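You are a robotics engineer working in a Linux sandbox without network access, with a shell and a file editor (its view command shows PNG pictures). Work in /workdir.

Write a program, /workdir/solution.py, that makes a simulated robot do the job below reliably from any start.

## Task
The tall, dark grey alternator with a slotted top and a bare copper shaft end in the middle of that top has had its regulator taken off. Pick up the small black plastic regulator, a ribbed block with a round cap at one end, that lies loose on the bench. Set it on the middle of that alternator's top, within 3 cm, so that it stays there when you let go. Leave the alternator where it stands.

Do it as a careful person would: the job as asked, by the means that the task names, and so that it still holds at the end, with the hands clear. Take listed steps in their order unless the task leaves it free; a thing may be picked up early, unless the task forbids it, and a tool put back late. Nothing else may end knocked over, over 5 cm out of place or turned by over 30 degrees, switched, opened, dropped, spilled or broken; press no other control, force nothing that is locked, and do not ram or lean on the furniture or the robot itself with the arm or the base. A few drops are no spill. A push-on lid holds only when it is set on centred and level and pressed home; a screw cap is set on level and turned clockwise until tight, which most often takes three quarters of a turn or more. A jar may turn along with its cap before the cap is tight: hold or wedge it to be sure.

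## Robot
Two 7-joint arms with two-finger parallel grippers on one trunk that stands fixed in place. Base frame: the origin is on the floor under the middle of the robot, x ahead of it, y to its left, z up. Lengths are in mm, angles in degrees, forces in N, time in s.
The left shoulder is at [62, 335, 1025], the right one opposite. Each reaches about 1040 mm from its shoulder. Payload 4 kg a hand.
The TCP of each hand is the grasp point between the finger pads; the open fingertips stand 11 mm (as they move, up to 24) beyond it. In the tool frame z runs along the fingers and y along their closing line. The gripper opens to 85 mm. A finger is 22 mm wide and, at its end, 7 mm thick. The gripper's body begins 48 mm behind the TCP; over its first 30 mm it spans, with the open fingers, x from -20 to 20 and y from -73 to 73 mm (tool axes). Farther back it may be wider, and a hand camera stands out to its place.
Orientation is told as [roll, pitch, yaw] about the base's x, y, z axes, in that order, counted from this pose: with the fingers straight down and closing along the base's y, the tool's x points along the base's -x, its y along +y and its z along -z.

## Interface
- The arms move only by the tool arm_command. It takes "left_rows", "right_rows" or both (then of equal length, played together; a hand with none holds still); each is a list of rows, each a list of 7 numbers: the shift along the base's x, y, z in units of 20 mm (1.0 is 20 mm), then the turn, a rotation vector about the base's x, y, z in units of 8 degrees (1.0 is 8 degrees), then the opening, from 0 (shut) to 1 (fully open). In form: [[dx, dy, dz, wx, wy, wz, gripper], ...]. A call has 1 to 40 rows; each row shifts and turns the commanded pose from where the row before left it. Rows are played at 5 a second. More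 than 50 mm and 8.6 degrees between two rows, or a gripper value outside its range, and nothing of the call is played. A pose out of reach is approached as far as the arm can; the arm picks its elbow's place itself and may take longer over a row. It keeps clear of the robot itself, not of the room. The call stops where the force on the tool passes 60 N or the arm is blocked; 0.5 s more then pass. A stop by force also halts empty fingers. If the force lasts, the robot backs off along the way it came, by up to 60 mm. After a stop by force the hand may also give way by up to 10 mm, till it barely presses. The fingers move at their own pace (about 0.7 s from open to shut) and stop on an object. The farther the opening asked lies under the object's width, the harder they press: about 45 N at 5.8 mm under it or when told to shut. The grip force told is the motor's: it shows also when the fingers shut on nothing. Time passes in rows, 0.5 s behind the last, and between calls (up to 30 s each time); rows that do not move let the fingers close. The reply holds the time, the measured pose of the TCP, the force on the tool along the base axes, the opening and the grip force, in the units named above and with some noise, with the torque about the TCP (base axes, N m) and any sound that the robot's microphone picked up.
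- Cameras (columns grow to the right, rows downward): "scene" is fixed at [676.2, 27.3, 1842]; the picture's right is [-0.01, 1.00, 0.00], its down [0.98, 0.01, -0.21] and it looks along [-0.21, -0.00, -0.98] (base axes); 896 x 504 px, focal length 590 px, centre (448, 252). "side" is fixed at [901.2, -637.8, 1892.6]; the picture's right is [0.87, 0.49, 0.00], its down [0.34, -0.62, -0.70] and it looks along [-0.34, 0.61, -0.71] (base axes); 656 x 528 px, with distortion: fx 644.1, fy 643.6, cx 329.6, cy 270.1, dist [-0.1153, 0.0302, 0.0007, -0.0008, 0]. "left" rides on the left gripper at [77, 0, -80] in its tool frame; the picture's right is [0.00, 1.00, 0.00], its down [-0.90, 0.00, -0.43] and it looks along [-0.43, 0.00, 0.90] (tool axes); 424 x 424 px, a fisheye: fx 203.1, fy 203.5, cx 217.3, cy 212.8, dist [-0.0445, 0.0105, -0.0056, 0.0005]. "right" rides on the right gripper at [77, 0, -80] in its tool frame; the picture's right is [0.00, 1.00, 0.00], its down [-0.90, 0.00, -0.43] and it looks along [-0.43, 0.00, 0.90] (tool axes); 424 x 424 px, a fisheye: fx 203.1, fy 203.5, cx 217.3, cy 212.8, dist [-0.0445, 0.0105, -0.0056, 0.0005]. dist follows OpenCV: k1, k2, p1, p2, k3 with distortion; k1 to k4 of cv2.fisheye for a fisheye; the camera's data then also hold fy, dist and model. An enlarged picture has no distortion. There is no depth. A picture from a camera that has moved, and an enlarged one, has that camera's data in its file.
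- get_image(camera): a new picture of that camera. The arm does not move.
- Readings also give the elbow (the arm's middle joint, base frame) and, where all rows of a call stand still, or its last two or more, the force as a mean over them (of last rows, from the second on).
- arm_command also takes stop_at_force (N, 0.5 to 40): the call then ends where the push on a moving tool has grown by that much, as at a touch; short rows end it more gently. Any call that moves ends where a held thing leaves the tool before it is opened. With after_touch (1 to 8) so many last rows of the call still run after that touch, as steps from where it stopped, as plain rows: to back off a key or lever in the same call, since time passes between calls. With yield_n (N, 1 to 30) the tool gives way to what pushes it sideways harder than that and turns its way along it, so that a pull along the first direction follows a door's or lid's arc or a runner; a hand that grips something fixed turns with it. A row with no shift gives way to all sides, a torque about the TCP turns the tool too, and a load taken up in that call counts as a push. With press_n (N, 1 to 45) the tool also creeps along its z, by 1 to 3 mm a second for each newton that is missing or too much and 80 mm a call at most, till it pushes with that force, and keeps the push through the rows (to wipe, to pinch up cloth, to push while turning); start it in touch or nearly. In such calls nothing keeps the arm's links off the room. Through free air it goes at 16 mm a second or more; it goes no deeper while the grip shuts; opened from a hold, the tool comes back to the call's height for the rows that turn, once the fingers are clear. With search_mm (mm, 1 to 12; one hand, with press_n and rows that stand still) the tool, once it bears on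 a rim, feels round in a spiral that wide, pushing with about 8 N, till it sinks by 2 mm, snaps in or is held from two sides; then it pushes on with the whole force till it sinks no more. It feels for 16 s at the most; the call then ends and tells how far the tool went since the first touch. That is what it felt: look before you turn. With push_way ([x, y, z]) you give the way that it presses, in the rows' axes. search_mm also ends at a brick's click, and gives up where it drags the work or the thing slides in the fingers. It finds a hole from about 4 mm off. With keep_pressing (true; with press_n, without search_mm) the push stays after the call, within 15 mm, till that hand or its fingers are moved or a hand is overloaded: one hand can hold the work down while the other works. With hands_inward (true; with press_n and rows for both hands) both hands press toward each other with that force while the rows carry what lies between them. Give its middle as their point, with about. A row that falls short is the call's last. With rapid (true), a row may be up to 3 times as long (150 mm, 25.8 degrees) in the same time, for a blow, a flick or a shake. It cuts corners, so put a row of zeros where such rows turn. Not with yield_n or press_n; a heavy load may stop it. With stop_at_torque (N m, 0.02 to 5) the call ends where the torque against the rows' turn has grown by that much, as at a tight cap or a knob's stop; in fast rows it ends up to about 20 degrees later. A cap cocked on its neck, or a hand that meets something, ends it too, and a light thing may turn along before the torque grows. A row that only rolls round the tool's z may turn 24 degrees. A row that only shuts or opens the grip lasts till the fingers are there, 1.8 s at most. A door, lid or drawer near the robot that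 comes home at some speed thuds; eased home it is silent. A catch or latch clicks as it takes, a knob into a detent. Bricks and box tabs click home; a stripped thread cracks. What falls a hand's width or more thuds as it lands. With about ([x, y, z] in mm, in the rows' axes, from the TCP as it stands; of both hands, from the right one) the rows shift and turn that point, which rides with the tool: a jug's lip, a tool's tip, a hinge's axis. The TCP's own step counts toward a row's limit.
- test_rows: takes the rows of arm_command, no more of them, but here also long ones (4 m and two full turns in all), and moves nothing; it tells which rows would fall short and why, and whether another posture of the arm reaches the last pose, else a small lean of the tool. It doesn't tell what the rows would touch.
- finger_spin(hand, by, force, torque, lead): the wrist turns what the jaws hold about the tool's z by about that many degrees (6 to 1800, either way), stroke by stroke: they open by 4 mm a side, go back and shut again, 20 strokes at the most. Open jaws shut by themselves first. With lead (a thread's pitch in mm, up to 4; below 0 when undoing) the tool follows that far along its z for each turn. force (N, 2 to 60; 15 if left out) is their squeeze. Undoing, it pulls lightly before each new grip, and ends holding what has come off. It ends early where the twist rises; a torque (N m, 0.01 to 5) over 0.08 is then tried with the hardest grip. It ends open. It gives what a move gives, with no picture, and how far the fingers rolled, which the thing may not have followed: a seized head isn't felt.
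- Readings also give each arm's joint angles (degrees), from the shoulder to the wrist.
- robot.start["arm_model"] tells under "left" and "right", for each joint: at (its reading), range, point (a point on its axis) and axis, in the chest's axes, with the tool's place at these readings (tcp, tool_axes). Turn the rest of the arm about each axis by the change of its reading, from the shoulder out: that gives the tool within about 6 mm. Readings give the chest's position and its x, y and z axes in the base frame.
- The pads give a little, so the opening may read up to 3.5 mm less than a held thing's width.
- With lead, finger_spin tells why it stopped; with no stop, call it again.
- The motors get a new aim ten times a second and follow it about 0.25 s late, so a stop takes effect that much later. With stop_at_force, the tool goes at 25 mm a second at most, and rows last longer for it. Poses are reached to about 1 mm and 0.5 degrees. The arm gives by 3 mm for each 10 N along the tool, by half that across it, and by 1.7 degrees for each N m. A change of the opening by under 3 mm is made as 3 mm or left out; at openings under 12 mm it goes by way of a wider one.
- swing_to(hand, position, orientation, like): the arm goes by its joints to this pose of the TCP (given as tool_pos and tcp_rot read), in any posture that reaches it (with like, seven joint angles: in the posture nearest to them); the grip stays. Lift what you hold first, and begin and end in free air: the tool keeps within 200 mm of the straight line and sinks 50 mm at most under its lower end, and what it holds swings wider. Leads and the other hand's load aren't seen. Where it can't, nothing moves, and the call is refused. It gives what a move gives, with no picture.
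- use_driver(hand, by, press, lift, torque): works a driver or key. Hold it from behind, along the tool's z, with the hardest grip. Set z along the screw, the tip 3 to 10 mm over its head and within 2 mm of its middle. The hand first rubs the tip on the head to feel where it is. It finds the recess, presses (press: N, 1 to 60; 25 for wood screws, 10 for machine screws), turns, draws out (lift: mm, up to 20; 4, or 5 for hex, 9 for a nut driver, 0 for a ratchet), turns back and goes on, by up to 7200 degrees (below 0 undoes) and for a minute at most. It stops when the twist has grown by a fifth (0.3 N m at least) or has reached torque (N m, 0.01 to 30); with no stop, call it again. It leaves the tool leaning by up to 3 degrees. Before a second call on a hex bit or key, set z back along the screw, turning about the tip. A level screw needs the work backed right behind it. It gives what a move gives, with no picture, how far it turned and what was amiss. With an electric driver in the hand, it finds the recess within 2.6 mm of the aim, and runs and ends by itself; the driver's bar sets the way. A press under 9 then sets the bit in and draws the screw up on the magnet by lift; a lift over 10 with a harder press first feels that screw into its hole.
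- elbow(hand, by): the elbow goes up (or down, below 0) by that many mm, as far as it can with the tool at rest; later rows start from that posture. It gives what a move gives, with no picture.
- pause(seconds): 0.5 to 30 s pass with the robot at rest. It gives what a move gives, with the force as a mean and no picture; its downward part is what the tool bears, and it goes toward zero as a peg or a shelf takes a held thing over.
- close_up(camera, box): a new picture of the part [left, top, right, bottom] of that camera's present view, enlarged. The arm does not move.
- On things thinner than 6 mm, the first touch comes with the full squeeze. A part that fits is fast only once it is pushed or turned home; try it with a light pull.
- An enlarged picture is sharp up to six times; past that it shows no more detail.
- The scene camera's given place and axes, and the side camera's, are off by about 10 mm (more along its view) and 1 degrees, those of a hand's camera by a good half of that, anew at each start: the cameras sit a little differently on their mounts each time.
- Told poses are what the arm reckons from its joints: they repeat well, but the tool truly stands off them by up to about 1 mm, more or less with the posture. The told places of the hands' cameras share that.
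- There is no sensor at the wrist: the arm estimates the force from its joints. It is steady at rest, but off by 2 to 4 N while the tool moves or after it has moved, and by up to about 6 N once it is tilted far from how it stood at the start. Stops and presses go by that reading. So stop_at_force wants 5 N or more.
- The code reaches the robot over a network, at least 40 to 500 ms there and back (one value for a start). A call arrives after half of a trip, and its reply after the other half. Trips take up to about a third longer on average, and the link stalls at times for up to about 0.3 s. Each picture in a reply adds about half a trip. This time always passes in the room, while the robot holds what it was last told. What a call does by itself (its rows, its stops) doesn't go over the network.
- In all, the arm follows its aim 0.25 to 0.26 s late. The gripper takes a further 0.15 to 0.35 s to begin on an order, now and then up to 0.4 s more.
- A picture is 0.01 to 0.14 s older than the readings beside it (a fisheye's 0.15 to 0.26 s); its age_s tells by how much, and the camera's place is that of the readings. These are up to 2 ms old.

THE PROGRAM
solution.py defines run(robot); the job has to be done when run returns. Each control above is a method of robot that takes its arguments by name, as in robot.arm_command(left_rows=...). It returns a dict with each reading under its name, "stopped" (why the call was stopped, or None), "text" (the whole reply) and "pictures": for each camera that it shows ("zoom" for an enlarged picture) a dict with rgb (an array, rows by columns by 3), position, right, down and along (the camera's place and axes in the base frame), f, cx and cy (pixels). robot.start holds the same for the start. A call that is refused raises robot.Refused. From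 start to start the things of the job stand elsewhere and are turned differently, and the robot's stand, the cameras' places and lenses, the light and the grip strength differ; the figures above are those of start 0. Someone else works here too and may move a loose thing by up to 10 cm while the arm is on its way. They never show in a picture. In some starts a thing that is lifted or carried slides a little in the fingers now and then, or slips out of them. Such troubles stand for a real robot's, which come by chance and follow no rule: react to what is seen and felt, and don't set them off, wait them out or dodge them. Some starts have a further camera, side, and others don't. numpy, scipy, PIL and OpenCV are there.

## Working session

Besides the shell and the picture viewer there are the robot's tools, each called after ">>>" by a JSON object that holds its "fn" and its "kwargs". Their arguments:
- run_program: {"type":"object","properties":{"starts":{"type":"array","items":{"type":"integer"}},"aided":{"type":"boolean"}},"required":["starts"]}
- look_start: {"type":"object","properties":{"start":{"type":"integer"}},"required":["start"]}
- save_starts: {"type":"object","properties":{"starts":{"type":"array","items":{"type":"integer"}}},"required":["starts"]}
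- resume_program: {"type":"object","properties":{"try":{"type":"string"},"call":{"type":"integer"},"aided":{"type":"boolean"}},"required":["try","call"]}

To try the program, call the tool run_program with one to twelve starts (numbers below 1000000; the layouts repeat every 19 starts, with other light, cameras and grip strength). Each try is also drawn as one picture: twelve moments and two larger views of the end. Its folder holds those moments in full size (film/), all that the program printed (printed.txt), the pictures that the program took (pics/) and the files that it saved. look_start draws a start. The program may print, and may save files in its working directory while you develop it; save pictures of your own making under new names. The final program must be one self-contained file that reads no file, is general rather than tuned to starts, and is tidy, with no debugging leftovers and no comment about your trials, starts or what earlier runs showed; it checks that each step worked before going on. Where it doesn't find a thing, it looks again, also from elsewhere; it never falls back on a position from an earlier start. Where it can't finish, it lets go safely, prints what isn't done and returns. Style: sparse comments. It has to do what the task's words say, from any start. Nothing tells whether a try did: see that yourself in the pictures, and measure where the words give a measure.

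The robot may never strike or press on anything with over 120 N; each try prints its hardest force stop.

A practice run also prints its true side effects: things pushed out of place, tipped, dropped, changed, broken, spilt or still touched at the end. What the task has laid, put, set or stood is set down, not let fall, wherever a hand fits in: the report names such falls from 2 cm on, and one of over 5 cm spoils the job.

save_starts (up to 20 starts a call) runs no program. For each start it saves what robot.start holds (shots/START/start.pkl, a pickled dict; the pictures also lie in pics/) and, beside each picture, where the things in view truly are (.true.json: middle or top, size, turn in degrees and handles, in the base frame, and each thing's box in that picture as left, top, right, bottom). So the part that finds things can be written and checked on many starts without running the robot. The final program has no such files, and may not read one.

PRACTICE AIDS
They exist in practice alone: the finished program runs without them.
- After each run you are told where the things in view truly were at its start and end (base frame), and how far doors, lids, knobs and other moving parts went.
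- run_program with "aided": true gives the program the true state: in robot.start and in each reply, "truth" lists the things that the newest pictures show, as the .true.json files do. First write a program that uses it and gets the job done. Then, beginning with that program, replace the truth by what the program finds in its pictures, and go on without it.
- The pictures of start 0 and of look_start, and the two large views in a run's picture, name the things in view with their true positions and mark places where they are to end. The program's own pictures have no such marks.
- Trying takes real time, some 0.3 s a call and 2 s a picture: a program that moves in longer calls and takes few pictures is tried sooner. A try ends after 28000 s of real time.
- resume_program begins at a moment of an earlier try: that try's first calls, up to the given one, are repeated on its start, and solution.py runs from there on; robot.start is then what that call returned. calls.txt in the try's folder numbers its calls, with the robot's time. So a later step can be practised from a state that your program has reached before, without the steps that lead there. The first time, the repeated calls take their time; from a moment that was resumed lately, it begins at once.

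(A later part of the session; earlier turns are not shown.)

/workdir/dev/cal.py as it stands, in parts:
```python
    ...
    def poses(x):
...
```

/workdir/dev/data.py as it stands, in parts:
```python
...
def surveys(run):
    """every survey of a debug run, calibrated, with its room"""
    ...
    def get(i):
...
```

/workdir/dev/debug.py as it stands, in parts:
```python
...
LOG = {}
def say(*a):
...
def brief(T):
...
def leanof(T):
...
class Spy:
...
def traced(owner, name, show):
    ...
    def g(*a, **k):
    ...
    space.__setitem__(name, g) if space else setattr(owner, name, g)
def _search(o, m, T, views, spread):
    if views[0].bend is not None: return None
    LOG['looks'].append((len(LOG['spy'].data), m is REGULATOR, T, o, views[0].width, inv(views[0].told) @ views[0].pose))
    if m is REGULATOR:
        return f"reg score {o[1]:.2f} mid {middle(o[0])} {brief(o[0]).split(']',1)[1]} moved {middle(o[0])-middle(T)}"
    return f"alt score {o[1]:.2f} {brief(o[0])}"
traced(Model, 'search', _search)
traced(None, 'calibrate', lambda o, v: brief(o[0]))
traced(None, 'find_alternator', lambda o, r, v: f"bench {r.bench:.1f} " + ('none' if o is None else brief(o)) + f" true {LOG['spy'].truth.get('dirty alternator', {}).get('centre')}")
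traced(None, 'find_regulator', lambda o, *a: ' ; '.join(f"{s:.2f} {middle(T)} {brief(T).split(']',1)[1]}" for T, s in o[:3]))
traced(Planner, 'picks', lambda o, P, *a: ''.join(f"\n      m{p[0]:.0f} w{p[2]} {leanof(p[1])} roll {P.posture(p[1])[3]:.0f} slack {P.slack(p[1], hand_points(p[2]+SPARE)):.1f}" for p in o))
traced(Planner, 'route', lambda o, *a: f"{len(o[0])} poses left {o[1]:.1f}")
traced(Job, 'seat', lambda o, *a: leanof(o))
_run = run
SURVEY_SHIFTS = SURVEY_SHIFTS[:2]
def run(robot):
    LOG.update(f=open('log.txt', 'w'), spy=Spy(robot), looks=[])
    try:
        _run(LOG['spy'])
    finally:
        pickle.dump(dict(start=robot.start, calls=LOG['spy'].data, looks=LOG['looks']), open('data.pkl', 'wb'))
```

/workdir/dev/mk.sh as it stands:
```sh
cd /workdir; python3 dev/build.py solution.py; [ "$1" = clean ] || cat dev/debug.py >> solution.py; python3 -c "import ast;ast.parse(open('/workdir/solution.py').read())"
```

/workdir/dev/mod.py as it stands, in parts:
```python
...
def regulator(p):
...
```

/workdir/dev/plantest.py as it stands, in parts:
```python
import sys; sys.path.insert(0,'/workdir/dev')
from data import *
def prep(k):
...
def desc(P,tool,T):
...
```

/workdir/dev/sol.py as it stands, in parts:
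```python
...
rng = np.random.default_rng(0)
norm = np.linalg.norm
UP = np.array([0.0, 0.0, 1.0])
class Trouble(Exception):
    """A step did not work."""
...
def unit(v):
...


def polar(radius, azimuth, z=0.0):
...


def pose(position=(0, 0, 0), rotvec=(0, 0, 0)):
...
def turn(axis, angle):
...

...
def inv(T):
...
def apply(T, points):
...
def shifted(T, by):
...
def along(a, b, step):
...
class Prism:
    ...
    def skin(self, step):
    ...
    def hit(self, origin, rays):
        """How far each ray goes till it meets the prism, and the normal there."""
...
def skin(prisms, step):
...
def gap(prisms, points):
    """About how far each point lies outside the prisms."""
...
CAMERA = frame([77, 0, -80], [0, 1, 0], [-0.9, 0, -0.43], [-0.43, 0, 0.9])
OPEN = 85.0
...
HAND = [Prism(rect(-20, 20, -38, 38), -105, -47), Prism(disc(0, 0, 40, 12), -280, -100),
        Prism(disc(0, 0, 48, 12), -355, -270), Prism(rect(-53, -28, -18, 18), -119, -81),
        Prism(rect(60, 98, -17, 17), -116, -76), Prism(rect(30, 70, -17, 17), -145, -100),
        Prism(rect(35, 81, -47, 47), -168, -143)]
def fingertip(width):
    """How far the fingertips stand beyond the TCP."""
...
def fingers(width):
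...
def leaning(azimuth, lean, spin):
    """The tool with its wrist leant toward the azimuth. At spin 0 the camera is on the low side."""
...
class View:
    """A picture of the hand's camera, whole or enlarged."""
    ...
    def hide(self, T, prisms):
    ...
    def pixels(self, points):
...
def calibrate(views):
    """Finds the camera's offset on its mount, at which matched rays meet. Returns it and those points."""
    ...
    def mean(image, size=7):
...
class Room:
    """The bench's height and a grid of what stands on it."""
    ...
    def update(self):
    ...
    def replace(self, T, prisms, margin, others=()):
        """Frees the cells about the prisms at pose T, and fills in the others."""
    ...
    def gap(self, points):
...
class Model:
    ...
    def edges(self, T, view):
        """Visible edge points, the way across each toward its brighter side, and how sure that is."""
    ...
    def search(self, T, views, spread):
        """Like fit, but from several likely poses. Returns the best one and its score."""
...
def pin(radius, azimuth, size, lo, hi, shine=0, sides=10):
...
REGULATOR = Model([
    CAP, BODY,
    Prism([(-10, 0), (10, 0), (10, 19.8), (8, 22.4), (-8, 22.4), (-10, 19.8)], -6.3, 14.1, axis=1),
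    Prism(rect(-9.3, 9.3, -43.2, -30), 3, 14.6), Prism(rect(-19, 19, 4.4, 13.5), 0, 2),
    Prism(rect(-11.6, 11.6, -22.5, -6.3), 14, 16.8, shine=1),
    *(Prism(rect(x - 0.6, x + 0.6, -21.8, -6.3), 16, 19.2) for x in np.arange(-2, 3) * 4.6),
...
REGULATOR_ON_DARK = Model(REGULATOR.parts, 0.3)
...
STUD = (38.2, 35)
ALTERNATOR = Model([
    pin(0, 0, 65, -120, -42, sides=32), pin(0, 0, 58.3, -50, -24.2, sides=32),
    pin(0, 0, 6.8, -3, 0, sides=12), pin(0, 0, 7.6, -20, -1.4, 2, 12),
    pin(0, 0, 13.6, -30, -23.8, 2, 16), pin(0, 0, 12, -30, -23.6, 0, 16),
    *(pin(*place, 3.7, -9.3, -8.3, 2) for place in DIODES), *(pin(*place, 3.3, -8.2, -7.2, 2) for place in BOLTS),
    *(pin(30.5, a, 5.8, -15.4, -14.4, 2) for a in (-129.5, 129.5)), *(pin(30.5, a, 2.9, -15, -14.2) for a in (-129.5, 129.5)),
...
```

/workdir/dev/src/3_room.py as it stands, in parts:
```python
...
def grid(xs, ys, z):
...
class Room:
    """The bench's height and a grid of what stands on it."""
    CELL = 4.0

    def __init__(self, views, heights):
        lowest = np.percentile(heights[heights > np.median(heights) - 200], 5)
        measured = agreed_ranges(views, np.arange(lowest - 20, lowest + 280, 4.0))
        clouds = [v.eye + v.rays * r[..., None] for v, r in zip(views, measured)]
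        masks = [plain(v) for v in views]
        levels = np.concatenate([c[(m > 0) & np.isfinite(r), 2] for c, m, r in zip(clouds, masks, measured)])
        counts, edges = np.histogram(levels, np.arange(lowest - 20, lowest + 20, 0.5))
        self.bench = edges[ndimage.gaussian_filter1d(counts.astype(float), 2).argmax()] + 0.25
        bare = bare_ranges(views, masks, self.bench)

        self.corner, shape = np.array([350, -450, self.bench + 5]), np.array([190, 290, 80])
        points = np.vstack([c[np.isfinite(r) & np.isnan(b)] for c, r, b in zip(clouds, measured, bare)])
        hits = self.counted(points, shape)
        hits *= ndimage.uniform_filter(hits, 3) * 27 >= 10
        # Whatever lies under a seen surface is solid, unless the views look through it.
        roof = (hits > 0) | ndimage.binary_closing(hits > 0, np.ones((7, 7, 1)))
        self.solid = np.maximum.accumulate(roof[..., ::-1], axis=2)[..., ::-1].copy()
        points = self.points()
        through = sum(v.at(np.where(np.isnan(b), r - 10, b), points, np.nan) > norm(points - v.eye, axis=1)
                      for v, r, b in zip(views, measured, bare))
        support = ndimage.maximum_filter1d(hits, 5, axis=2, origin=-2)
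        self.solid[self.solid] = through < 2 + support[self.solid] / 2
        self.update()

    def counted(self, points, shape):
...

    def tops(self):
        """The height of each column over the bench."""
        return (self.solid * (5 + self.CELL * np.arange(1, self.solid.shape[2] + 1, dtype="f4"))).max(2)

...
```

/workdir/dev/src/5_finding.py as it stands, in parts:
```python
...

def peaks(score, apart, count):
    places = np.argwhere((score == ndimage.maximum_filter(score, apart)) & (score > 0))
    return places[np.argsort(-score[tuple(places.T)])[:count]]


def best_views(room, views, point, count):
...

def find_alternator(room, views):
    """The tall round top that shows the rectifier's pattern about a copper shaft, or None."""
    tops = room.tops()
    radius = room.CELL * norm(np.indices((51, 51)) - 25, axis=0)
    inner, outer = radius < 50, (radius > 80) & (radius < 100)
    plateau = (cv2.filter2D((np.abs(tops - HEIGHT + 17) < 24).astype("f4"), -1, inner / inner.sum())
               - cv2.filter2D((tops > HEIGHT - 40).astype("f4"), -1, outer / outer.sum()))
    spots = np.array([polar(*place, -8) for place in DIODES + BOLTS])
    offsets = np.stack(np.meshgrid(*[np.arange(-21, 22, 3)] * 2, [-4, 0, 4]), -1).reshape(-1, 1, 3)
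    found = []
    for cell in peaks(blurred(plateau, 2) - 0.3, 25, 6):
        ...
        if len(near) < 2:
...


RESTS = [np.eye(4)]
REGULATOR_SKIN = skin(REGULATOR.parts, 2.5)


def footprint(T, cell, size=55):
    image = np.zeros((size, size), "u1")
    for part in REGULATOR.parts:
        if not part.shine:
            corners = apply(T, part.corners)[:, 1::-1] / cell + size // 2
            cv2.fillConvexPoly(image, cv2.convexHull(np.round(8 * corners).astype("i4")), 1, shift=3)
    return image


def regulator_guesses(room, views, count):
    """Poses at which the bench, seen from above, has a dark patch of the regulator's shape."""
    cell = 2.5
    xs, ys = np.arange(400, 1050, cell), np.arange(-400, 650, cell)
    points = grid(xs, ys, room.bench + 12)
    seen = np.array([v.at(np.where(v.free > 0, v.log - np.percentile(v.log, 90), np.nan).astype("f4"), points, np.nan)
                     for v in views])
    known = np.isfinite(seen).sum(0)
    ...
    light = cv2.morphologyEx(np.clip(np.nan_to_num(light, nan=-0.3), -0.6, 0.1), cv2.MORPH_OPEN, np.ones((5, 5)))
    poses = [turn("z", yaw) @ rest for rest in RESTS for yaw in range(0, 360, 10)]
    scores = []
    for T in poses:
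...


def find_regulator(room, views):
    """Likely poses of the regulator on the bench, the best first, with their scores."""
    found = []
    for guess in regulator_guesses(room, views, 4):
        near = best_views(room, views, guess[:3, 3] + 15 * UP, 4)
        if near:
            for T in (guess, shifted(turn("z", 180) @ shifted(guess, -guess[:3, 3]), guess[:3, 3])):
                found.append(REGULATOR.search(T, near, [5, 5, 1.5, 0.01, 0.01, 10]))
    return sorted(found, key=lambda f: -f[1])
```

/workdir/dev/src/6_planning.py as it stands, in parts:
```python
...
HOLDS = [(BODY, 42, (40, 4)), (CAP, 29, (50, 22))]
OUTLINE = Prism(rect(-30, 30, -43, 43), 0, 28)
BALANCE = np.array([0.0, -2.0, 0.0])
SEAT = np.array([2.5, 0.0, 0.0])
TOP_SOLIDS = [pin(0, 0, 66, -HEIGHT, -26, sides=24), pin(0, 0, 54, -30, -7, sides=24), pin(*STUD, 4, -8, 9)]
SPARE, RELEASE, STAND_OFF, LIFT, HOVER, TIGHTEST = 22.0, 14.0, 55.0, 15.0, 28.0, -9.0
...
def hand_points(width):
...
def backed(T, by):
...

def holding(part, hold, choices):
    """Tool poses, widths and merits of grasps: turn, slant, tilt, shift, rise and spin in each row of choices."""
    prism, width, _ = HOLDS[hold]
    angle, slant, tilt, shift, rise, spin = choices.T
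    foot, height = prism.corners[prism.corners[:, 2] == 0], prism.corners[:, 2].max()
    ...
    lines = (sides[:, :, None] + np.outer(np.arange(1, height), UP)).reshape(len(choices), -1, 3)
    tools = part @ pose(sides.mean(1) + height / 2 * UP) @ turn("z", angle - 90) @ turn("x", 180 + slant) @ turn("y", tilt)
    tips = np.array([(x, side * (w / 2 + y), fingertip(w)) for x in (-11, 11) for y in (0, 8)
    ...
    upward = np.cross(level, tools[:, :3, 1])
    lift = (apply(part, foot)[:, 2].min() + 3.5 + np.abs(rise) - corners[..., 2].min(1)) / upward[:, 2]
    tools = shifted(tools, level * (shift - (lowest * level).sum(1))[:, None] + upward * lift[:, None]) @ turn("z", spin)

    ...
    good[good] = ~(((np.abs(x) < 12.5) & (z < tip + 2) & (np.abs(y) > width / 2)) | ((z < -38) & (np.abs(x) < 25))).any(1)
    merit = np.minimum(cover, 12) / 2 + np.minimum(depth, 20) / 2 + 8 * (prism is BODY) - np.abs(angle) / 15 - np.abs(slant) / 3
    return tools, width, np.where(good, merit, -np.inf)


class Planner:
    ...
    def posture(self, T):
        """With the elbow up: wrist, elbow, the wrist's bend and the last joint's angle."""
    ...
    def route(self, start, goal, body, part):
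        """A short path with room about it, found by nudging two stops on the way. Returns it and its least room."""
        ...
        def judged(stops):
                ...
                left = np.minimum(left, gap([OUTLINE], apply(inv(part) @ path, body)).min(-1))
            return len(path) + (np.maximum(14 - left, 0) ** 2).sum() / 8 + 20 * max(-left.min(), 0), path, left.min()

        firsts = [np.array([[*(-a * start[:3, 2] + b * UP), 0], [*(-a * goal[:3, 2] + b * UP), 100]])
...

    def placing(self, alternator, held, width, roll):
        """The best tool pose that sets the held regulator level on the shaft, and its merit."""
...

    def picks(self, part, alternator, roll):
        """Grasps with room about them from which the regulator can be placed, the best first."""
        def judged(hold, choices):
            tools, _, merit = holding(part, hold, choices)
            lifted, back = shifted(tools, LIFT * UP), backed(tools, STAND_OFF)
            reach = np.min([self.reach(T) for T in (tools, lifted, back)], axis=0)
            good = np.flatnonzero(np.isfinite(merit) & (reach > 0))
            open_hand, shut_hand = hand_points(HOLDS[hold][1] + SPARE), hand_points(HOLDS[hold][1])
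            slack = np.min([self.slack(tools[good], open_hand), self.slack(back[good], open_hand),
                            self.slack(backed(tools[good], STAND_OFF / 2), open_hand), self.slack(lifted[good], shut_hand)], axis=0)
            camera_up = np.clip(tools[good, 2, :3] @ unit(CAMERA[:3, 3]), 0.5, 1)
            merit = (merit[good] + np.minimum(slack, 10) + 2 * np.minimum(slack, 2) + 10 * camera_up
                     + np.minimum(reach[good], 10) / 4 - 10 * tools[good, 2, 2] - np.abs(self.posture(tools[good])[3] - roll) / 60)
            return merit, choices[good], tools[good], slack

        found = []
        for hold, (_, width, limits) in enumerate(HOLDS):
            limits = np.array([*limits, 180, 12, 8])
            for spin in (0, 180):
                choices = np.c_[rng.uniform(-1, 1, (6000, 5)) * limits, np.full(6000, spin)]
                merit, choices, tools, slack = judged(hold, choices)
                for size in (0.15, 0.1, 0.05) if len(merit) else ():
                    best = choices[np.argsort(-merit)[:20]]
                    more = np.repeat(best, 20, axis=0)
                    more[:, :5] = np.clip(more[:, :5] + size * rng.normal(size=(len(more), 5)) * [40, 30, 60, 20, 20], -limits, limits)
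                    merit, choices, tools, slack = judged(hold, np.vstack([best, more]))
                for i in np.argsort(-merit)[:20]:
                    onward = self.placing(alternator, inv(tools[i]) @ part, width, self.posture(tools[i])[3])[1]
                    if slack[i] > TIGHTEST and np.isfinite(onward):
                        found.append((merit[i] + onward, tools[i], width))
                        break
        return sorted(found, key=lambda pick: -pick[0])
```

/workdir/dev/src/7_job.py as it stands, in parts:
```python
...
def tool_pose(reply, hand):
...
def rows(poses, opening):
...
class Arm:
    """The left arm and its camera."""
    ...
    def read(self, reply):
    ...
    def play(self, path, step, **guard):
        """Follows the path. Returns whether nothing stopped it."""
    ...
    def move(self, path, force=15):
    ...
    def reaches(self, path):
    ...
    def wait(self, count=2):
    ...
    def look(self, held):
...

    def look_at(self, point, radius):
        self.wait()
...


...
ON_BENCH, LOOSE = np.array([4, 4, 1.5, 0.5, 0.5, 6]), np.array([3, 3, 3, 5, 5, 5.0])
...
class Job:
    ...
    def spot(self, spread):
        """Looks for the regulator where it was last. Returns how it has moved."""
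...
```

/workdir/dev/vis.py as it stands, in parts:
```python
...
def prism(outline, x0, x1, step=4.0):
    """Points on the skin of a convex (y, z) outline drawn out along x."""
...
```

```bash
cd /workdir; python3 - <<'E'
p='dev/src/5_finding.py'
s=open(p).read()
s=s.replace('''def find_alternator(room, views):
    """The tall round top that shows the rectifier's pattern about a copper shaft, or None."""
''','''def find_alternator(room, views, last):
    """The tall round top that shows the rectifier's pattern about a copper shaft, or None."""
    near = best_views(room, views, last[:3, 3] + 20 * UP, 6) if last is not None else []
    if len(near) > 1:
        T, score = ALTERNATOR.search(last, near, STANDING)
        if score > 0.18:
            return T
''')
s=s.replace('''def peaks(''','''STANDING, LYING, LOOSE = np.array([[2, 2, 0.7, 0.01, 0.01, 1.5], [5, 5, 1.5, 0.5, 0.5, 8], [4, 4, 4, 6, 6, 6]])


def peaks(''',1)
a=s.index('RESTS = ['); b=s.index('def footprint')
s=s[:a]+'''REGULATOR_SKIN = skin(REGULATOR.parts, 2.5)
RESTS = [shifted(T, -apply(T, REGULATOR_SKIN)[:, 2].min() * UP) for T in (np.eye(4), turn("x", 12.5) @ turn("y", 180))]


def middle(part):
    return apply(part, 14 * UP[None])[..., 0, :]


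def tilt(T):
    return np.degrees(np.arccos(np.clip(T[..., 2, 2], -1, 1)))


def fit_regulator(T, views, spread):
    """The regulator's pose near T, before a light or a dark ground, and a score that is sure from 1 on."""
    (on_light, light), (on_dark, dark) = (model.search(T, views, spread) for model in (REGULATOR, REGULATOR_ON_DARK))
    return (on_light, light / 0.4) if light / 0.4 > dark / 0.5 else (on_dark, dark / 0.5)


'''+s[b:]
s=s.replace('''    """Poses at which the bench''','''    """Places and yaws at which the bench''')
s=s.replace('''    poses = [turn("z", yaw) @ rest for rest in RESTS for yaw in range(0, 360, 10)]
''','''    poses = turn("z", np.arange(0, 360, 10.0))
''')
a=s.index('def find_regulator')
s=s[:a]+'''def find_regulator(room, views):
    """The regulator's pose on the bench, or None."""
    found = []
    for guess in regulator_guesses(room, views, 4):
        near = best_views(room, views, middle(guess), 4)
        for rest, yaw in itertools.product(RESTS if near else [], (0, 180)):
            found.append(REGULATOR.search(guess @ turn("z", yaw) @ rest, near, LYING))
    T, score = max(found, key=lambda f: f[1], default=(None, 0))
    return T if score > 0.4 else None
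'''
open(p,'w').write(s)

p='dev/src/6_planning.py'
s=open(p).read()
s=s.replace("lift = (apply(part, foot)[:, 2].min()","lift = (apply(part, prism.corners)[:, 2].min()")
s=s.replace("angle, slant, tilt, shift, rise, spin = choices.T","angle, slant, pitch, shift, rise, spin = choices.T").replace('@ turn("y", tilt)','@ turn("y", pitch)').replace("turn, slant, tilt, shift","turn, slant, pitch, shift")
s=s.replace('''def holding(''','''def in_sight(held, width):
    """How well the camera sees the bright marks of the regulator, held in these ways."""
    eye = CAMERA[:3, 3]
    rays = apply(held, MARKS) - eye
    ways = unit(rays).reshape(-1, 3)
    free = np.min([prism.hit(eye, ways)[0] for prism in fingers(width) + HAND[:1]], axis=0) > norm(rays, axis=-1).ravel()
    free &= ways @ CAMERA[:3, 2] > 0.72
    return free.reshape(rays.shape[:2]).mean(1) * np.clip(-(unit(rays[:, 0]) * held[:, :3, 2]).sum(1) / 0.6, 0.3, 1)


def holding(''')
s=s.replace('''BALANCE = np''','''MARKS = np.array([(x, y, z) for x, y, z in [(5, 0, 23), (5, 10, 23), (8, -8, 19), (8, -21, 19), (24, 9, 2), (7, -42, 15)]
                  for x in (x, -x)], float)
BALANCE = np''')
s=s.replace("- np.abs(angle) / 15 - np.abs(slant) / 3","- np.abs(angle) / 15 - np.abs(slant) / 2")
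s=s.replace('''            return len(path) + (np.maximum(14 - left, 0) ** 2).sum() / 8 + 20 * max(-left.min(), 0), path, left.min()
''','''            length = norm(np.diff(stops[:, :3], axis=0), axis=1).sum()
            narrow = np.maximum(12 - left, 0) ** 2 / 8 + np.maximum(30 - left, 0) / 30
            return length / 10 + len(path) / 2 + narrow.sum() + 20 * max(-left.min(), 0), path, left.min()
''')
a=s.index('    def placing(')
s=s[:a]+'''    def placing(self, alternator, held, width, tool, inertia=25):
        """The tool pose that sets the held regulator level on the shaft, little turned from this one, and its merit."""
        now = inv(alternator) @ tool @ held
        yaws = np.degrees(np.arctan2(now[1, 0], now[0, 0])) + np.arange(0, 360, 4.0)
        seated = pose(SEAT) @ turn("z", yaws) @ pose(-BALANCE)
        tools = alternator @ seated @ inv(held)
        stud = polar(*STUD, np.arange(0, 10, 3.0))
        part = gap(REGULATOR.parts, apply(inv(seated), stud)).min(-1) - 4
        jaws = gap(fingers(width) + fingers(width + RELEASE), apply(inv(tools) @ alternator, stud)).min(-1) - 4
        reach = np.min([self.reach(T) for T in (tools, shifted(tools, HOVER * UP), backed(tools, STAND_OFF))], axis=0)
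        slack = self.slack(shifted(tools, 10 * UP), hand_points(round(width)))
        merit = (np.minimum(np.minimum(part, jaws), 8) + 4 * np.abs(np.sin(np.radians(yaws))) + np.minimum(reach, 10) / 3
                 - np.abs(self.posture(tools)[3] - self.posture(tool)[3]) / inertia)
        merit[(reach < 0) | (np.minimum(part, jaws) < 2) | (slack < 0)] = -np.inf
        return tools[merit.argmax()], merit.max()

    def righting(self, spot, held, width, count=4000):
        """The tool pose that sets the held regulator on the bench there, as upright as can be, and its merit."""
        tools = leaning(*rng.uniform([90, 0, -180], [270, 85, 180], (count, 3)).T)
        tools = tools[np.argsort(tilt(tools @ held))[:count // 4]]
        points = apply(tools @ held, REGULATOR_SKIN[::6])
        tools[:, :3, 3] = np.c_[spot[:2] - points.mean(1)[:, :2], self.room.bench - points[..., 2].min(1)]
        tools = tools[np.min([self.reach(T) for T in (tools, shifted(tools, LIFT * UP), backed(tools, STAND_OFF))], axis=0) > 0]
        hand = hand_points(round(width + RELEASE))
        slack = np.minimum(self.slack(tools, hand), self.slack(backed(tools, STAND_OFF), hand))
        merit = np.where(slack > -2, np.minimum(slack, 6) - np.maximum(tilt(tools @ held), 20) / 2, -np.inf)
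        return (tools[merit.argmax()], merit.max()) if len(tools) else (None, -np.inf)

    def picks(self, part, roll, onward, liked_lean):
        """Grasps with room about them, the best first. Onward rates what can be done from a grasp."""
        def judged(hold, choices):
            tools, width, merit = holding(part, hold, choices)
            lifted, back = shifted(tools, LIFT * UP), backed(tools, STAND_OFF)
            reach = np.min([self.reach(T) for T in (tools, lifted, back)], axis=0)
            good = np.isfinite(merit) & (reach > 0)
            tools, merit, reach, choices = tools[good], merit[good], reach[good], choices[good]
            slack = np.min([self.slack(lifted[good], hand_points(width)),
                            *(self.slack(backed(tools, k * STAND_OFF), hand_points(width + SPARE)) for k in (0, 0.5, 1))], axis=0)
            merit += (np.minimum(slack, 10) + 2 * np.minimum(slack, 2) + 12 * in_sight(inv(tools) @ part, width)
                      + np.minimum(reach, 10) / 4 - np.abs(180 - tilt(tools) - liked_lean) / 8
                      - np.abs(self.posture(tools)[3] - roll) / 60)
            return merit, choices, tools, slack

        found = []
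        for hold, (_, width, limits) in enumerate(HOLDS):
            limits = np.array([*limits, 180, 12, 8])
            for spin in (0, 180):
                choices = np.c_[rng.uniform(-1, 1, (8000, 5)) * limits, np.full(8000, spin)]
                merit, choices, tools, slack = judged(hold, choices)
                for size in (0.15, 0.1, 0.05, 0.03) if len(merit) else ():
                    best = choices[np.argsort(-merit)[:20]]
                    more = np.repeat(best, 20, axis=0)
                    nudges = size * rng.normal(size=(len(more), 5)) * [40, 30, 60, 20, 20]
                    more[:, :5] = np.clip(more[:, :5] + nudges, -limits, limits)
                    merit, choices, tools, slack = judged(hold, np.vstack([best, more]))
                for i in [i for i in np.argsort(-merit) if slack[i] > TIGHTEST][:100:10]:
                    total = merit[i] + onward(inv(tools[i]) @ part, width, tools[i])
                    if np.isfinite(total):
                        found.append((total, tools[i], width))
                        break
        return sorted(found, key=lambda pick: -pick[0])
'''
s=s.replace("    return free.reshape(rays.shape[:2]).mean(1) * np.clip(-(unit(rays[:, 0]) * held[:, :3, 2]).sum(1) / 0.6, 0.3, 1)","    facing = -(unit(rays[:, 0]) * held[:, :3, 2]).sum(1)\n    return free.reshape(rays.shape[:2]).mean(1) * np.clip(facing / 0.6, 0.3, 1)")
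open(p,'w').write(s)

p='dev/src/7_job.py'
s=open(p).read()
a=s.index('    def look_at(')
s=s[:a]+'''    def look_at(self, points):
        """An enlarged picture that shows these points, as far as they lie near the camera's axis."""
        self.wait()
        off = self.lens.pixels(apply(inv(self.tool @ CAMERA), points)) - self.lens.centre
        uv = self.lens.centre + unit(off) * np.minimum(norm(off, axis=1, keepdims=True), 155)
        half = max(np.ptp(uv, axis=0).max() / 2 + 6, 36)
        low = np.clip((uv.min(0) + uv.max(0)) / 2, half, len(self.lens.grey) - half) - half
        reply = self.robot.close_up(camera="left", box=[int(x) for x in (*low, *(low + 2 * half))])
        return View(reply["pictures"]["zoom"], self.width, None, self.offset)


# The job

# The camera's place and the tool's azimuth, lean and spin.
SURVEY = np.array([shifted(leaning(azimuth, lean, spin) @ pose(-CAMERA[:3, 3]), place) for *place, azimuth, lean, spin in [
    (520, -20, 1260, 170, 28, 0), (500, 60, 1240, 185, 33, 0), (520, 160, 1270, 180, 20, 0),
    (530, 260, 1240, 172, 33, 0), (600, 60, 1290, 180, 25, -60), (600, -30, 1290, 160, 25, -100),
    (620, 160, 1320, 180, 12, -140), (650, -40, 1320, 150, 32, -180), (690, 60, 1320, 160, 30, -180),
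    (710, 160, 1320, 180, 30, -180), (710, 260, 1320, 200, 28, -200), (610, 260, 1300, 180, 20, -260)]])
SURVEY_SHIFTS = [(0, 0, 0), (0, 20, 0), (0, 60, 10), (-20, -40, 10), (10, 110, 10), (-50, 0, 20), (0, -20, 0), (0, 0, 0)]
PARKED = [330, -330, 1200]


class Job:
    """Part is the regulator's pose where it lies, held its pose in the tool's frame; either may be None."""

    def __init__(self, robot):
        self.arm = Arm(robot)
        self.planner = self.alternator = self.part = self.held = self.spot = None

    def body(self):
        hand = hand_points(round(self.arm.width))
        return hand if self.held is None else np.vstack([hand, apply(self.held, REGULATOR_SKIN[::6])])

    def travel(self, goal):
        path, left = self.planner.route(self.arm.tool, goal, self.body(), self.part)
        if left < TIGHTEST:
            raise Trouble("there is no free way for the hand")
        self.arm.move(path)

    def withdraw(self):
        """Goes up to the nearest of the survey's poses."""
        rolls = self.planner.posture(SURVEY)[3] - self.planner.posture(self.arm.tool)[3]
        far = np.abs(rolls) + norm(SURVEY[:, :3, 3] - self.arm.tool[:3, 3], axis=1)
        self.travel(SURVEY[np.where(self.planner.reach(SURVEY) > 0, far, np.inf).argmin()])

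    def survey(self, shift):
        arm, views = self.arm, []
        if self.planner:
            self.travel(SURVEY[0])
        if self.held is None:
            arm.opening = OPEN
        for stop in shifted(SURVEY, shift):
            if not arm.play([stop], 40):
                raise Trouble("the hand was stopped while looking round")
            views.append(arm.look(self.held))
        arm.offset, points = calibrate(views)
        room = Room(views, points[:, 2])
        self.planner, self.part = Planner(room, arm.shoulder), None
        alternator = find_alternator(room, views, self.alternator)
        if alternator is None:
            raise Trouble("the alternator was not found")
        self.alternator = alternator
        if self.held is None:
            self.part = find_regulator(room, views)
        room.replace(alternator, [pin(0, 0, 72, -26, 25, sides=24)], 0, TOP_SOLIDS)
        if self.held is None:
            if self.part is None:
                raise Trouble("the regulator was not found")
            room.replace(self.part, REGULATOR.parts, 10)
            if self.spot is None:
                self.spot = middle(self.part)

    def follow(self, spread):
        """Looks for the regulator where it was last. Returns how it has moved."""
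        part, score = fit_regulator(self.part, [self.arm.look_at(apply(self.part, OUTLINE.corners))], spread)
        if score < 1:
            self.part = None
            raise Trouble("the regulator is no longer where it was")
        change, self.part = part @ inv(self.part), part
        return change

    def approach(self):
        """Brings the open hand before the regulator. Returns the grasp and the width to be held."""
        arm, planner = self.arm, self.planner
        roll = planner.posture(arm.tool)[3]
        for onward, lean in ((lambda held, width, tool: planner.placing(self.alternator, held, width, tool)[1], 20),
                             (lambda held, width, tool: planner.righting(self.spot, held, width, 1500)[1], 90)):
            for _, grasp, width in planner.picks(self.part, roll, onward, lean):
                path, left = planner.route(arm.tool, backed(grasp, STAND_OFF), hand_points(width + SPARE), self.part)
                if left > TIGHTEST and arm.reaches([*path, grasp, shifted(grasp, LIFT * UP)]):
                    arm.jaws(width + SPARE)
                    arm.move(path)
                    return grasp, width
        raise Trouble("there is no room to grasp the regulator")

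    def pick(self):
        arm = self.arm
        for _ in range(4):
            planned, width = self.approach()
            grasp = self.follow(LYING) @ planned
            if near(grasp, planned, 6, 6):
                break
        else:
            raise Trouble("the regulator does not lie still")
        try:
            arm.move([backed(grasp, STAND_OFF - 10), grasp], 10)
            if not near(self.follow(LYING / 2) @ grasp, grasp, 5, 6):
                raise Trouble("the regulator has moved")
            arm.jaws(0)
            if abs(arm.width - width) > 4:
                raise Trouble("the fingers missed the regulator")
        except Trouble:
            arm.jaws(width + SPARE)
            arm.play([backed(arm.tool, STAND_OFF)], 20, stop_at_force=15)
            raise
        self.held, self.part = inv(arm.tool) @ self.part, None
        arm.move([shifted(arm.tool, LIFT * UP)])

    def measure(self):
        """Looks how the regulator sits in the fingers, where it may have swung, and where the alternator is."""
        arm = self.arm
        view = arm.look_at(apply(arm.tool @ self.held, OUTLINE.corners))
        swings = pose([0, 0, 12]) @ turn("y", np.array([0, -20, 20, -40, 40])) @ pose([0, 0, -12])
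        found = [fit_regulator(view.tool @ swing @ self.held, [view], LOOSE) for swing in swings]
        part, score = found[np.argmax([score + 0.1 * (i == 0) for i, (_, score) in enumerate(found)])]
        if score < 1:
            raise Trouble("the regulator is not seen in the fingers")
        self.held = inv(view.tool) @ part
        view = arm.look_at(apply(self.alternator, polar(55, np.arange(0, 360, 30), -15)))
        view.hide(view.tool @ self.held, REGULATOR.parts)
        if ALTERNATOR.edges(self.alternator, view)[2].sum() > 80:
            alternator, score = ALTERNATOR.search(self.alternator, [view], STANDING)
            if score < 0.2:
                raise Trouble("the alternator is no longer where it was")
            self.alternator = alternator

    def seat(self, inertia):
        """The tool pose at which the regulator sits on the shaft, or None."""
        tool, merit = self.planner.placing(self.alternator, self.held, self.arm.width, self.arm.tool, inertia)
        return tool if np.isfinite(merit) else None

    def balanced(self):
        part = inv(self.alternator) @ self.arm.tool @ self.held
        off = apply(part, BALANCE[None])[0] - SEAT
        return norm(off[:2]) < 3 and abs(off[2]) < 5 and tilt(part) < 10

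    def release(self):
        arm = self.arm
        self.part, self.held = arm.tool @ self.held, None
        arm.jaws(arm.width + RELEASE)
        arm.move([backed(arm.tool, STAND_OFF)])

    def place(self):
        """Lowers the regulator till it touches the shaft, and lets go once it is seen in balance there."""
        arm, seat = self.arm, self.seat(25)
        for _ in range(8):
            if seat is None:
                self.put_down()
                raise Trouble("the regulator had to be set down for a new grasp")
            hover, touching = shifted(seat, HOVER * UP), False
            if near(arm.tool, hover, 18, 15):
                arm.move([shifted(seat, 12 * UP)], 8)
                touching = not arm.play([shifted(seat, -8 * UP)], 2, stop_at_force=5)
            else:
                self.travel(hover)
            self.measure()
            if touching and self.balanced():
                return self.release()
            if arm.tool[2, 3] < hover[2, 3] - 10:
                arm.move([shifted(arm.tool, (hover[2, 3] - arm.tool[2, 3]) * UP)])
            seat = self.seat(5)
        raise Trouble("the regulator did not come to rest on the shaft")

    def put_down(self):
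        tool, merit = self.planner.righting(self.spot, self.held, self.arm.width, 12000)
        if not np.isfinite(merit):
            raise Trouble("there is no room to set the regulator down")
        self.travel(shifted(tool, LIFT * UP))
        self.arm.play([shifted(tool, -2 * UP)], 2, stop_at_force=5)
        self.release()

    def off_middle(self):
        part = inv(self.alternator) @ self.part
        return norm(middle(part)[:2]) if abs(middle(part)[2] - 10) < 15 and tilt(part) < 40 else np.inf

    def check(self):
        self.follow(LOOSE)
        self.withdraw()
        self.follow(LOOSE)
        if self.off_middle() > 22:
            raise Trouble("the regulator lies off the middle")

    def feel(self):
        """Notes whether the regulator has left the fingers."""
        if self.held is not None:
            self.arm.wait(5)
            if self.arm.width < 8:
                self.held = None


def run(robot):
    right = tool_pose(robot.start, "right")
    robot.arm_command(right_rows=rows(shifted(right, np.linspace(0, PARKED - right[:3, 3], 12)), OPEN))
    job = Job(robot)
    for shift in SURVEY_SHIFTS:
        try:
            job.survey(shift)
            if job.held is None and job.off_middle() > 22:
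                job.pick()
            if job.held is not None:
                job.place()
            job.check()
            print(f"Done: the regulator rests on the alternator, {job.off_middle():.0f} mm from the middle.")
            return
        except (Trouble, robot.Refused) as trouble:
            print(f"Not yet: {trouble}.")
            job.feel()
    if job.held is not None:
        job.put_down()
    print("Not done: the regulator is not known to rest on the middle of the alternator.")
'''
open(p,'w').write(s)

p='dev/debug.py'
s=open(p).read()
a=s.index('def _search'); b=s.index("traced(None, 'calibrate'")
s=s[:a]+'''def _search(o, m, T, views, spread):
    if views[0].bend is not None or m is not ALTERNATOR: return None
    LOG['looks'].append((len(LOG['spy'].data), False, T, o, views[0].width, inv(views[0].told) @ views[0].pose))
    return f"alt score {o[1]:.2f} {brief(o[0])}"
traced(Model, 'search', _search)
def _fit(o, T, views, spread):
    if views[0].bend is not None: return None
    n = len(LOG['spy'].data); L = LOG['looks']
    if L and L[-1][0] == n:
        if L[-1][3][1] + 0.1 > o[1]: return None
        L.pop()
    L.append((n, True, T, o, views[0].width, inv(views[0].told) @ views[0].pose))
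    t = LOG['spy'].truth.get('spare regulator', dict(centre=0, tilt=0, yaw=0))
    return f"#{n} score {o[1]:.2f} err {middle(o[0]) - t['centre']} tilt {tilt(o[0]):.0f}/{t['tilt']} yaw {np.degrees(np.arctan2(o[0][1,0],o[0][0,0])):.0f}/{t['yaw']}"
traced(None, 'fit_regulator', _fit)
'''+s[b:]
s=s.replace("lambda o, r, v: f\"bench","lambda o, r, v, l: f\"bench")
a=s.index("traced(None, 'find_regulator'"); b=s.index("traced(Planner, 'picks'")
s=s[:a]+'''traced(None, 'find_regulator', lambda o, *a: ('none' if o is None else f"{middle(o)} tilt {tilt(o):.0f}") + f" true {[LOG['spy'].truth.get('spare regulator', {}).get(k) for k in ('centre', 'yaw', 'tilt')]}")
'''+s[b:]
s=s.replace("traced(Job, 'seat', lambda o, *a: leanof(o))","traced(Job, 'seat', lambda o, *a: 'none' if o is None else leanof(o))\ntraced(Job, 'balanced', lambda o, *a: str(o))")
s=s.replace("SURVEY_SHIFTS[:2]","SURVEY_SHIFTS[:4]")
s=s.replace("    LOG.update(f=","    global print\n    print = lambda *a, _p=print, **k: (_p(*a, **k), k or say('>>', *a))[0]\n    LOG.update(f=")
open(p,'w').write(s)
E
cat > /tmp/t.py <<'E'
import sys; sys.path.insert(0,'/workdir/dev')
from plantest import *
s=surveys('013_start8')[0](1); r=s['room']; A=find_alternator(r,s['views'],None); t=time.time(); T=find_regulator(r,s['views']); print(middle(T),tilt(T),time.time()-t)
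r.replace(A,[pin(0,0,72,-26,25,sides=24)],0,TOP_SOLIDS); r.replace(T,REGULATOR.parts,10); P=Planner(r,np.array([62,335,1025.])); spot=np.array([661,76,894.])
for T in [T]+[pose([661,76,r.bench],[0,0,y])@RESTS[1] for y in (0,90,180,270)]:
    t=time.time(); print('part',middle(T),len(P.picks(T,-90,lambda h,w,tool:P.placing(A,h,w,tool)[1],20)))
    for m,tool,w in P.picks(T,-90,lambda h,w,tool:P.righting(spot,h,w,1500)[1],90):
        h=inv(tool)@T; g,mm=P.righting(spot,h,w,12000)
        print('  ',round(m),w,desc(P,tool,T),P.slack(tool,hand_points(w+SPARE)).round(1),'->',desc(P,g,T),'tilt',tilt(g@h).round(),round(time.time()-t))
E
python3 /tmp/t.py
```

```text
[744.02  54.96 891.41] 167.5523409949075 14.88429307937622
part [744.02  54.96 891.41] 0
part [661.    79.03 892.76] 0
   -7 29 lean 26 az 92 low roll -87 reach 47 1.9 -> lean 82 az 189 flip roll -158 reach 7 tilt 60.0 7
   -16 42 lean 40 az 95 flip roll 104 reach 48 5.7 -> lean 48 az 202 low roll 80 reach 35 tilt 81.0 7
   -17 29 lean 25 az 95 flip roll 89 reach 49 3.3 -> lean 69 az 178 low roll -14 reach 40 tilt 78.0 8
   -26 42 lean 30 az 106 low roll -89 reach 40 5.1 -> lean 58 az 194 flip roll -141 reach 24 tilt 81.0 9
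part [657.97  76.   892.76] 0
   3 29 lean 39 az 186 low roll 87 reach 17 9.9 -> lean 78 az 173 flip roll -161 reach 4 tilt 52.0 8
   -7 29 lean 27 az 187 flip roll -56 reach 26 9.6 -> lean 67 az 175 low roll -10 reach 36 tilt 78.0 8
   -15 42 lean 40 az 186 flip roll -83 reach 18 7.5 -> lean 46 az 202 low roll 84 reach 34 tilt 83.0 9
   -17 42 lean 26 az 180 low roll 139 reach 26 7.5 -> lean 62 az 201 flip roll -134 reach 31 tilt 80.0 9
part [661.    72.97 892.76] 0
   -13 42 lean 31 az 91 low roll -87 reach 48 7.7 -> lean 79 az 190 flip roll -163 reach 2 tilt 83.0 7
   -24 42 lean 32 az 98 flip roll 95 reach 47 8.8 -> lean 61 az 167 low roll 45 reach 25 tilt 101.0 8
   -33 29 lean 32 az 112 flip roll 85 reach 33 13.0 -> lean 80 az 206 flip roll 157 reach 8 tilt 105.0 9
   -34 29 lean 22 az 132 low roll -104 reach 32 10.0 -> lean 61 az 196 low roll 1 reach 37 tilt 111.0 10
part [664.03  76.   892.76] 0
   -23 42 lean 25 az 179 low roll 140 reach 25 3.7 -> lean 77 az 192 flip roll -135 reach 30 tilt 92.0 9
   -27 42 lean 24 az 183 flip roll -46 reach 28 3.6 -> lean 60 az 179 low roll 14 reach 27 tilt 109.0 9
```

```bash
cd /workdir; python3 - <<'E'
p='dev/src/3_room.py'
s=open(p).read()
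s=s.replace('''        levels = np.concatenate([c[(m > 0) & np.isfinite(r), 2] for c, m, r in zip(clouds, masks, measured)])
        counts, edges = np.histogram(levels, np''','''        even = np.vstack([c[(m > 0) & np.isfinite(r)] for c, m, r in zip(clouds, masks, measured)])
        counts, edges = np.histogram(even[:, 2], np''')
s=s.replace('''        points = np.vstack([c[np.isfinite(r) & np.isnan(b)]''','''        top = self.counted(even[np.abs(even[:, 2] - self.bench) < 2] + 7 * UP, shape).any(2)
        top &= ndimage.uniform_filter(top.astype("f4"), 7) > 0.4
        self.rim = ConvexHull(self.corner[:2] + (np.argwhere(top) + 0.5) * self.CELL).equations
        points = np.vstack([c[np.isfinite(r) & np.isnan(b)]''')
s=s.replace('''    def tops(self):''','''    def inset(self, points):
        """How far inside the seen bench top the points lie."""
        return -(points[..., :2] @ self.rim[:, :2].T + self.rim[:, 2]).max(-1)

    def tops(self):''')
s=s.replace('"""The bench\'s height and a grid','"""The bench\'s height and rim, and a grid')
open(p,'w').write(s)

p='dev/src/6_planning.py'
s=open(p).read()
a=s.index('    def righting('); b=s.index('    def picks(')
s=s[:a]+'''    def open_places(self, start, radius):
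        """Places on the bench near the start, those with most room about them first."""
        places = start * [1, 1, 0] + grid(*[np.arange(-radius, radius + 1, 10.0)] * 2, self.room.bench).reshape(-1, 3)
        low, high = (self.room.gap(places + h * UP) for h in (10, 160))
        merit = np.minimum(np.minimum(low - 50, self.room.inset(places) - 70), 10) + np.minimum(high, 100) / 4
        return places[np.argsort(norm(places - start, axis=1) / 25 - merit)]

    def free_at(self, tools, width, lift):
        """The least room about the hand at these poses, over them and behind them; none if out of reach."""
        poses = (tools, shifted(tools, lift * UP), backed(tools, STAND_OFF))
        good, slack = np.min([self.reach(T) for T in poses], axis=0) > 0, np.full(len(tools), -np.inf)
        slack[good] = np.min([self.slack(T[good], hand_points(round(width))) for T in poses], axis=0)
        return slack

    def righting(self, place, held, width, count):
        """The tool pose that sets the held regulator on the bench there, as upright as can be, and its merit."""
        tools = leaning(*rng.uniform([90, 0, -180], [270, 88, 180], (count, 3)).T)
        tools = tools[np.argsort(tilt(tools @ held))[:count // 5]]
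        points = apply(tools @ held, REGULATOR_SKIN[::6])
        tools[:, :3, 3] = place - np.c_[points.mean(1)[:, :2], points[..., 2].min(1)]
        slack = self.free_at(tools, width + RELEASE, LIFT)
        merit = np.where(slack > -2, np.minimum(slack, 6) - np.maximum(tilt(tools @ held), 10) / 2, -np.inf)
        return tools[merit.argmax()], merit.max()

    def drawing(self, part, count=3000):
        """A pose of the shut hand on the regulator and a way that draws it into the open, or None."""
        outline = apply(part, REGULATOR_SKIN[::4])
        for place in self.open_places(middle(part), 130)[:300]:
            way = (place - middle(part)) * [1, 1, 0]
            swept = self.room.gap(outline + along(np.zeros(3), way, 8)[:, None])
            if norm(way) > 30 and swept.min() >= min(4, self.room.gap(outline).min()) - 1:
                break
        else:
            return None
        spots = apply(part, np.array([[0, y, 12] for y in range(-26, 36, 6)]))
        drops = [min(prism.hit(apply(inv(part), spot[None] + 60 * UP)[0], -part[2:3, :3])[0][0] for prism in REGULATOR.parts)
                 for spot in spots]
        spots = (spots + np.outer(60 - np.array(drops), UP))[np.isfinite(drops)]
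        tools = leaning(*rng.uniform([90, 10, -180], [270, 70, 180], (count, 3)).T)
        tips = apply(tools, np.array([(x, y, fingertip(0)) for x in (-11, 11) for y in (-7, 7)]))
        touch = spots[rng.integers(len(spots), size=count)]
        tools[:, :3, 3] = touch - tips[np.arange(count), tips[..., 2].argmin(1)]
        slack = np.min([self.free_at(shifted(tools, share * way), 0, 20) for share in (0, 0.33, 0.67, 1)], axis=0)
        merit = np.minimum(slack, 12) + (touch - middle(part)) @ unit(way) / 8 - 8 * np.abs(tools[:, 2, 1]) - 8 * tools[:, 2, 2]
        return (tools[merit.argmax()], way) if slack[merit.argmax()] > -2 else None

'''+s[b:]
a=s.index('    def picks(')
s=s[:a]+'''    def picks(self, part, alternator, roll):
        """Grasps, their widths and the room about them, the best first."""
        def judged(hold, choices):
            tools, width, merit = holding(part, hold, choices)
            good = np.isfinite(merit) & (self.reach(tools) > 0)
            tools, merit, choices = tools[good], merit[good], choices[good]
            slack = np.minimum(self.free_at(tools, width + SPARE, LIFT),
                               self.slack(backed(tools, STAND_OFF / 2), hand_points(width + SPARE)))
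            held = inv(tools) @ part
            # Upright in the hand, the regulator may be reached at a flat angle only with the camera on top.
            too_flat = np.maximum(180 - tilt(held) - np.where(held[:, 0, 2] > 0, 80, 60), 0)
            merit += (np.minimum(slack, 10) + 2 * np.minimum(slack, 2) + 12 * in_sight(held, width) - too_flat
                      + np.minimum(self.reach(tools), 10) / 4 - 10 * tools[:, 2, 2] - np.abs(self.posture(tools)[3] - roll) / 60)
            return merit, choices, tools, slack

        found, place = [], self.open_places(middle(part), 200)[0]
        for hold, (_, width, limits) in enumerate(HOLDS):
            limits = np.array([*limits, 180, 12, 8])
            for spin in (0, 180):
                choices = np.c_[rng.uniform(-1, 1, (8000, 5)) * limits, np.full(8000, spin)]
                merit, choices, tools, slack = judged(hold, choices)
                for size in (0.15, 0.1, 0.05, 0.03) if len(merit) else ():
                    best = choices[np.argsort(-merit)[:20]]
                    more = np.repeat(best, 20, axis=0)
                    nudges = size * rng.normal(size=(len(more), 5)) * [40, 30, 60, 20, 20]
                    more[:, :5] = np.clip(more[:, :5] + nudges, -limits, limits)
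                    merit, choices, tools, slack = judged(hold, np.vstack([best, more]))
                for i in [i for i in np.argsort(-merit) if slack[i] > TIGHTEST][:60:20]:
                    held = inv(tools[i]) @ part
                    onward = self.placing(alternator, held, width, tools[i])[1]
                    if not np.isfinite(onward):
                        onward = self.righting(place, held, width, 2000)[1] - 30
                    found.append((merit[i] + onward, tools[i], width, slack[i]))
        return [pick[1:] for pick in sorted(found, key=lambda pick: -pick[0]) if np.isfinite(pick[0])]
'''
open(p,'w').write(s)
E
rm dev/room_*.pkl dev/sv_013_start8.pkl
cat > /tmp/t.py <<'E'
import sys; sys.path.insert(0,'/workdir/dev')
from plantest import *
s=surveys('013_start8')[0](1); r=s['room']; A=find_alternator(r,s['views'],None); T=find_regulator(r,s['views'])
r.replace(A,[pin(0,0,72,-26,25,sides=24)],0,TOP_SOLIDS); r.replace(T,REGULATOR.parts,10); P=Planner(r,np.array([62,335,1025.]))
cases=[(P,A,T)]+[(P,A,pose([661,76,r.bench],[0,0,y])@RESTS[1]) for y in (0,90,180,270)]
for k in ('o14','o18'):
    d,r,A,T,P=prep(k); cases.append((P,A,T))
for P,A,T in cases:
    t=time.time(); spot=P.open_places(middle(T),200)[0]; print('part',middle(T)-A[:3,3]*[1,1,0],'spot',spot-A[:3,3]*[1,1,0],'inset',P.room.inset(spot).round())
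    for tool,w,sl in P.picks(T,A,-90)[:2]:
        h=inv(tool)@T; g,mm=P.righting(spot,h,w,12000)
        print('  ',w,desc(P,tool,T),sl.round(1),'->',desc(P,g,T),'tilt',tilt(g@h).round(),round(time.time()-t))
    if middle(T)[0]>700:
        t=time.time(); D=P.drawing(T); print('   draw',D and (D[0][:3,3]-middle(T),desc(P,D[0],T),D[1],P.free_at(D[0][None],0,20)),round(time.time()-t))
E
python3 /tmp/t.py
```

```text
o14 room 23 881.8971491825776
o18 room 24 879.967311431175
part [119.36 162.48 891.41] spot [-10.64 162.48 882.17] inset 119.0
   draw None 3
part [ 36.34 186.54 892.76] spot [-13.66 166.54 882.17] inset 116.0
   29 lean 31 az 95 low roll -83 reach 50 1.2 -> lean 86 az 194 flip roll -164 reach 1 tilt 50.0 4
   29 lean 30 az 89 low roll -85 reach 44 1.9 -> lean 86 az 205 flip roll -150 reach 15 tilt 52.0 5
part [ 33.31 183.51 892.76] spot [ -6.69 163.51 882.17] inset 123.0
   29 lean 46 az 195 low roll 69 reach 28 10.3 -> lean 83 az 193 flip roll -163 reach 2 tilt 39.0 5
   29 lean 43 az 196 low roll 78 reach 27 9.9 -> lean 80 az 190 flip roll -162 reach 3 tilt 45.0 5
part [ 36.34 180.48 892.76] spot [-13.66 170.48 882.17] inset 116.0
   42 lean 33 az 90 low roll -84 reach 46 6.0 -> lean 81 az 199 flip roll -143 reach 22 tilt 80.0 5
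   42 lean 32 az 87 low roll -86 reach 44 7.0 -> lean 82 az 196 flip roll -157 reach 8 tilt 79.0 5
part [ 39.37 183.51 892.76] spot [-10.63 163.51 882.17] inset 119.0
   42 lean 43 az 184 low roll 78 reach 16 2.8 -> lean 82 az 199 flip roll -162 reach 3 tilt 68.0 4
   42 lean 41 az 183 low roll 83 reach 14 1.2 -> lean 82 az 189 flip roll -152 reach 13 tilt 71.0 5
part [154.  246.  895.9] spot [214.  266.  881.9] inset 91.0
   29 lean 41 az 123 low roll -112 reach 7 -7.4 -> lean 41 az 262 low roll 88 reach -223 tilt 0.0 1
   29 lean 50 az 118 flip roll 76 reach 11 -7.9 -> lean 58 az 146 flip roll 72 reach 16 tilt 9.0 1
   draw None 1
part [141.   187.   893.97] spot [ -9.   167.   879.97] inset 120.0
   29 lean 63 az 194 flip roll -140 reach 25 3.3 -> lean 62 az 185 flip roll -158 reach 7 tilt 2.0 3
   29 lean 65 az 194 flip roll -142 reach 23 2.8 -> lean 61 az 180 flip roll -163 reach 2 tilt 3.0 4
   draw None 3
```

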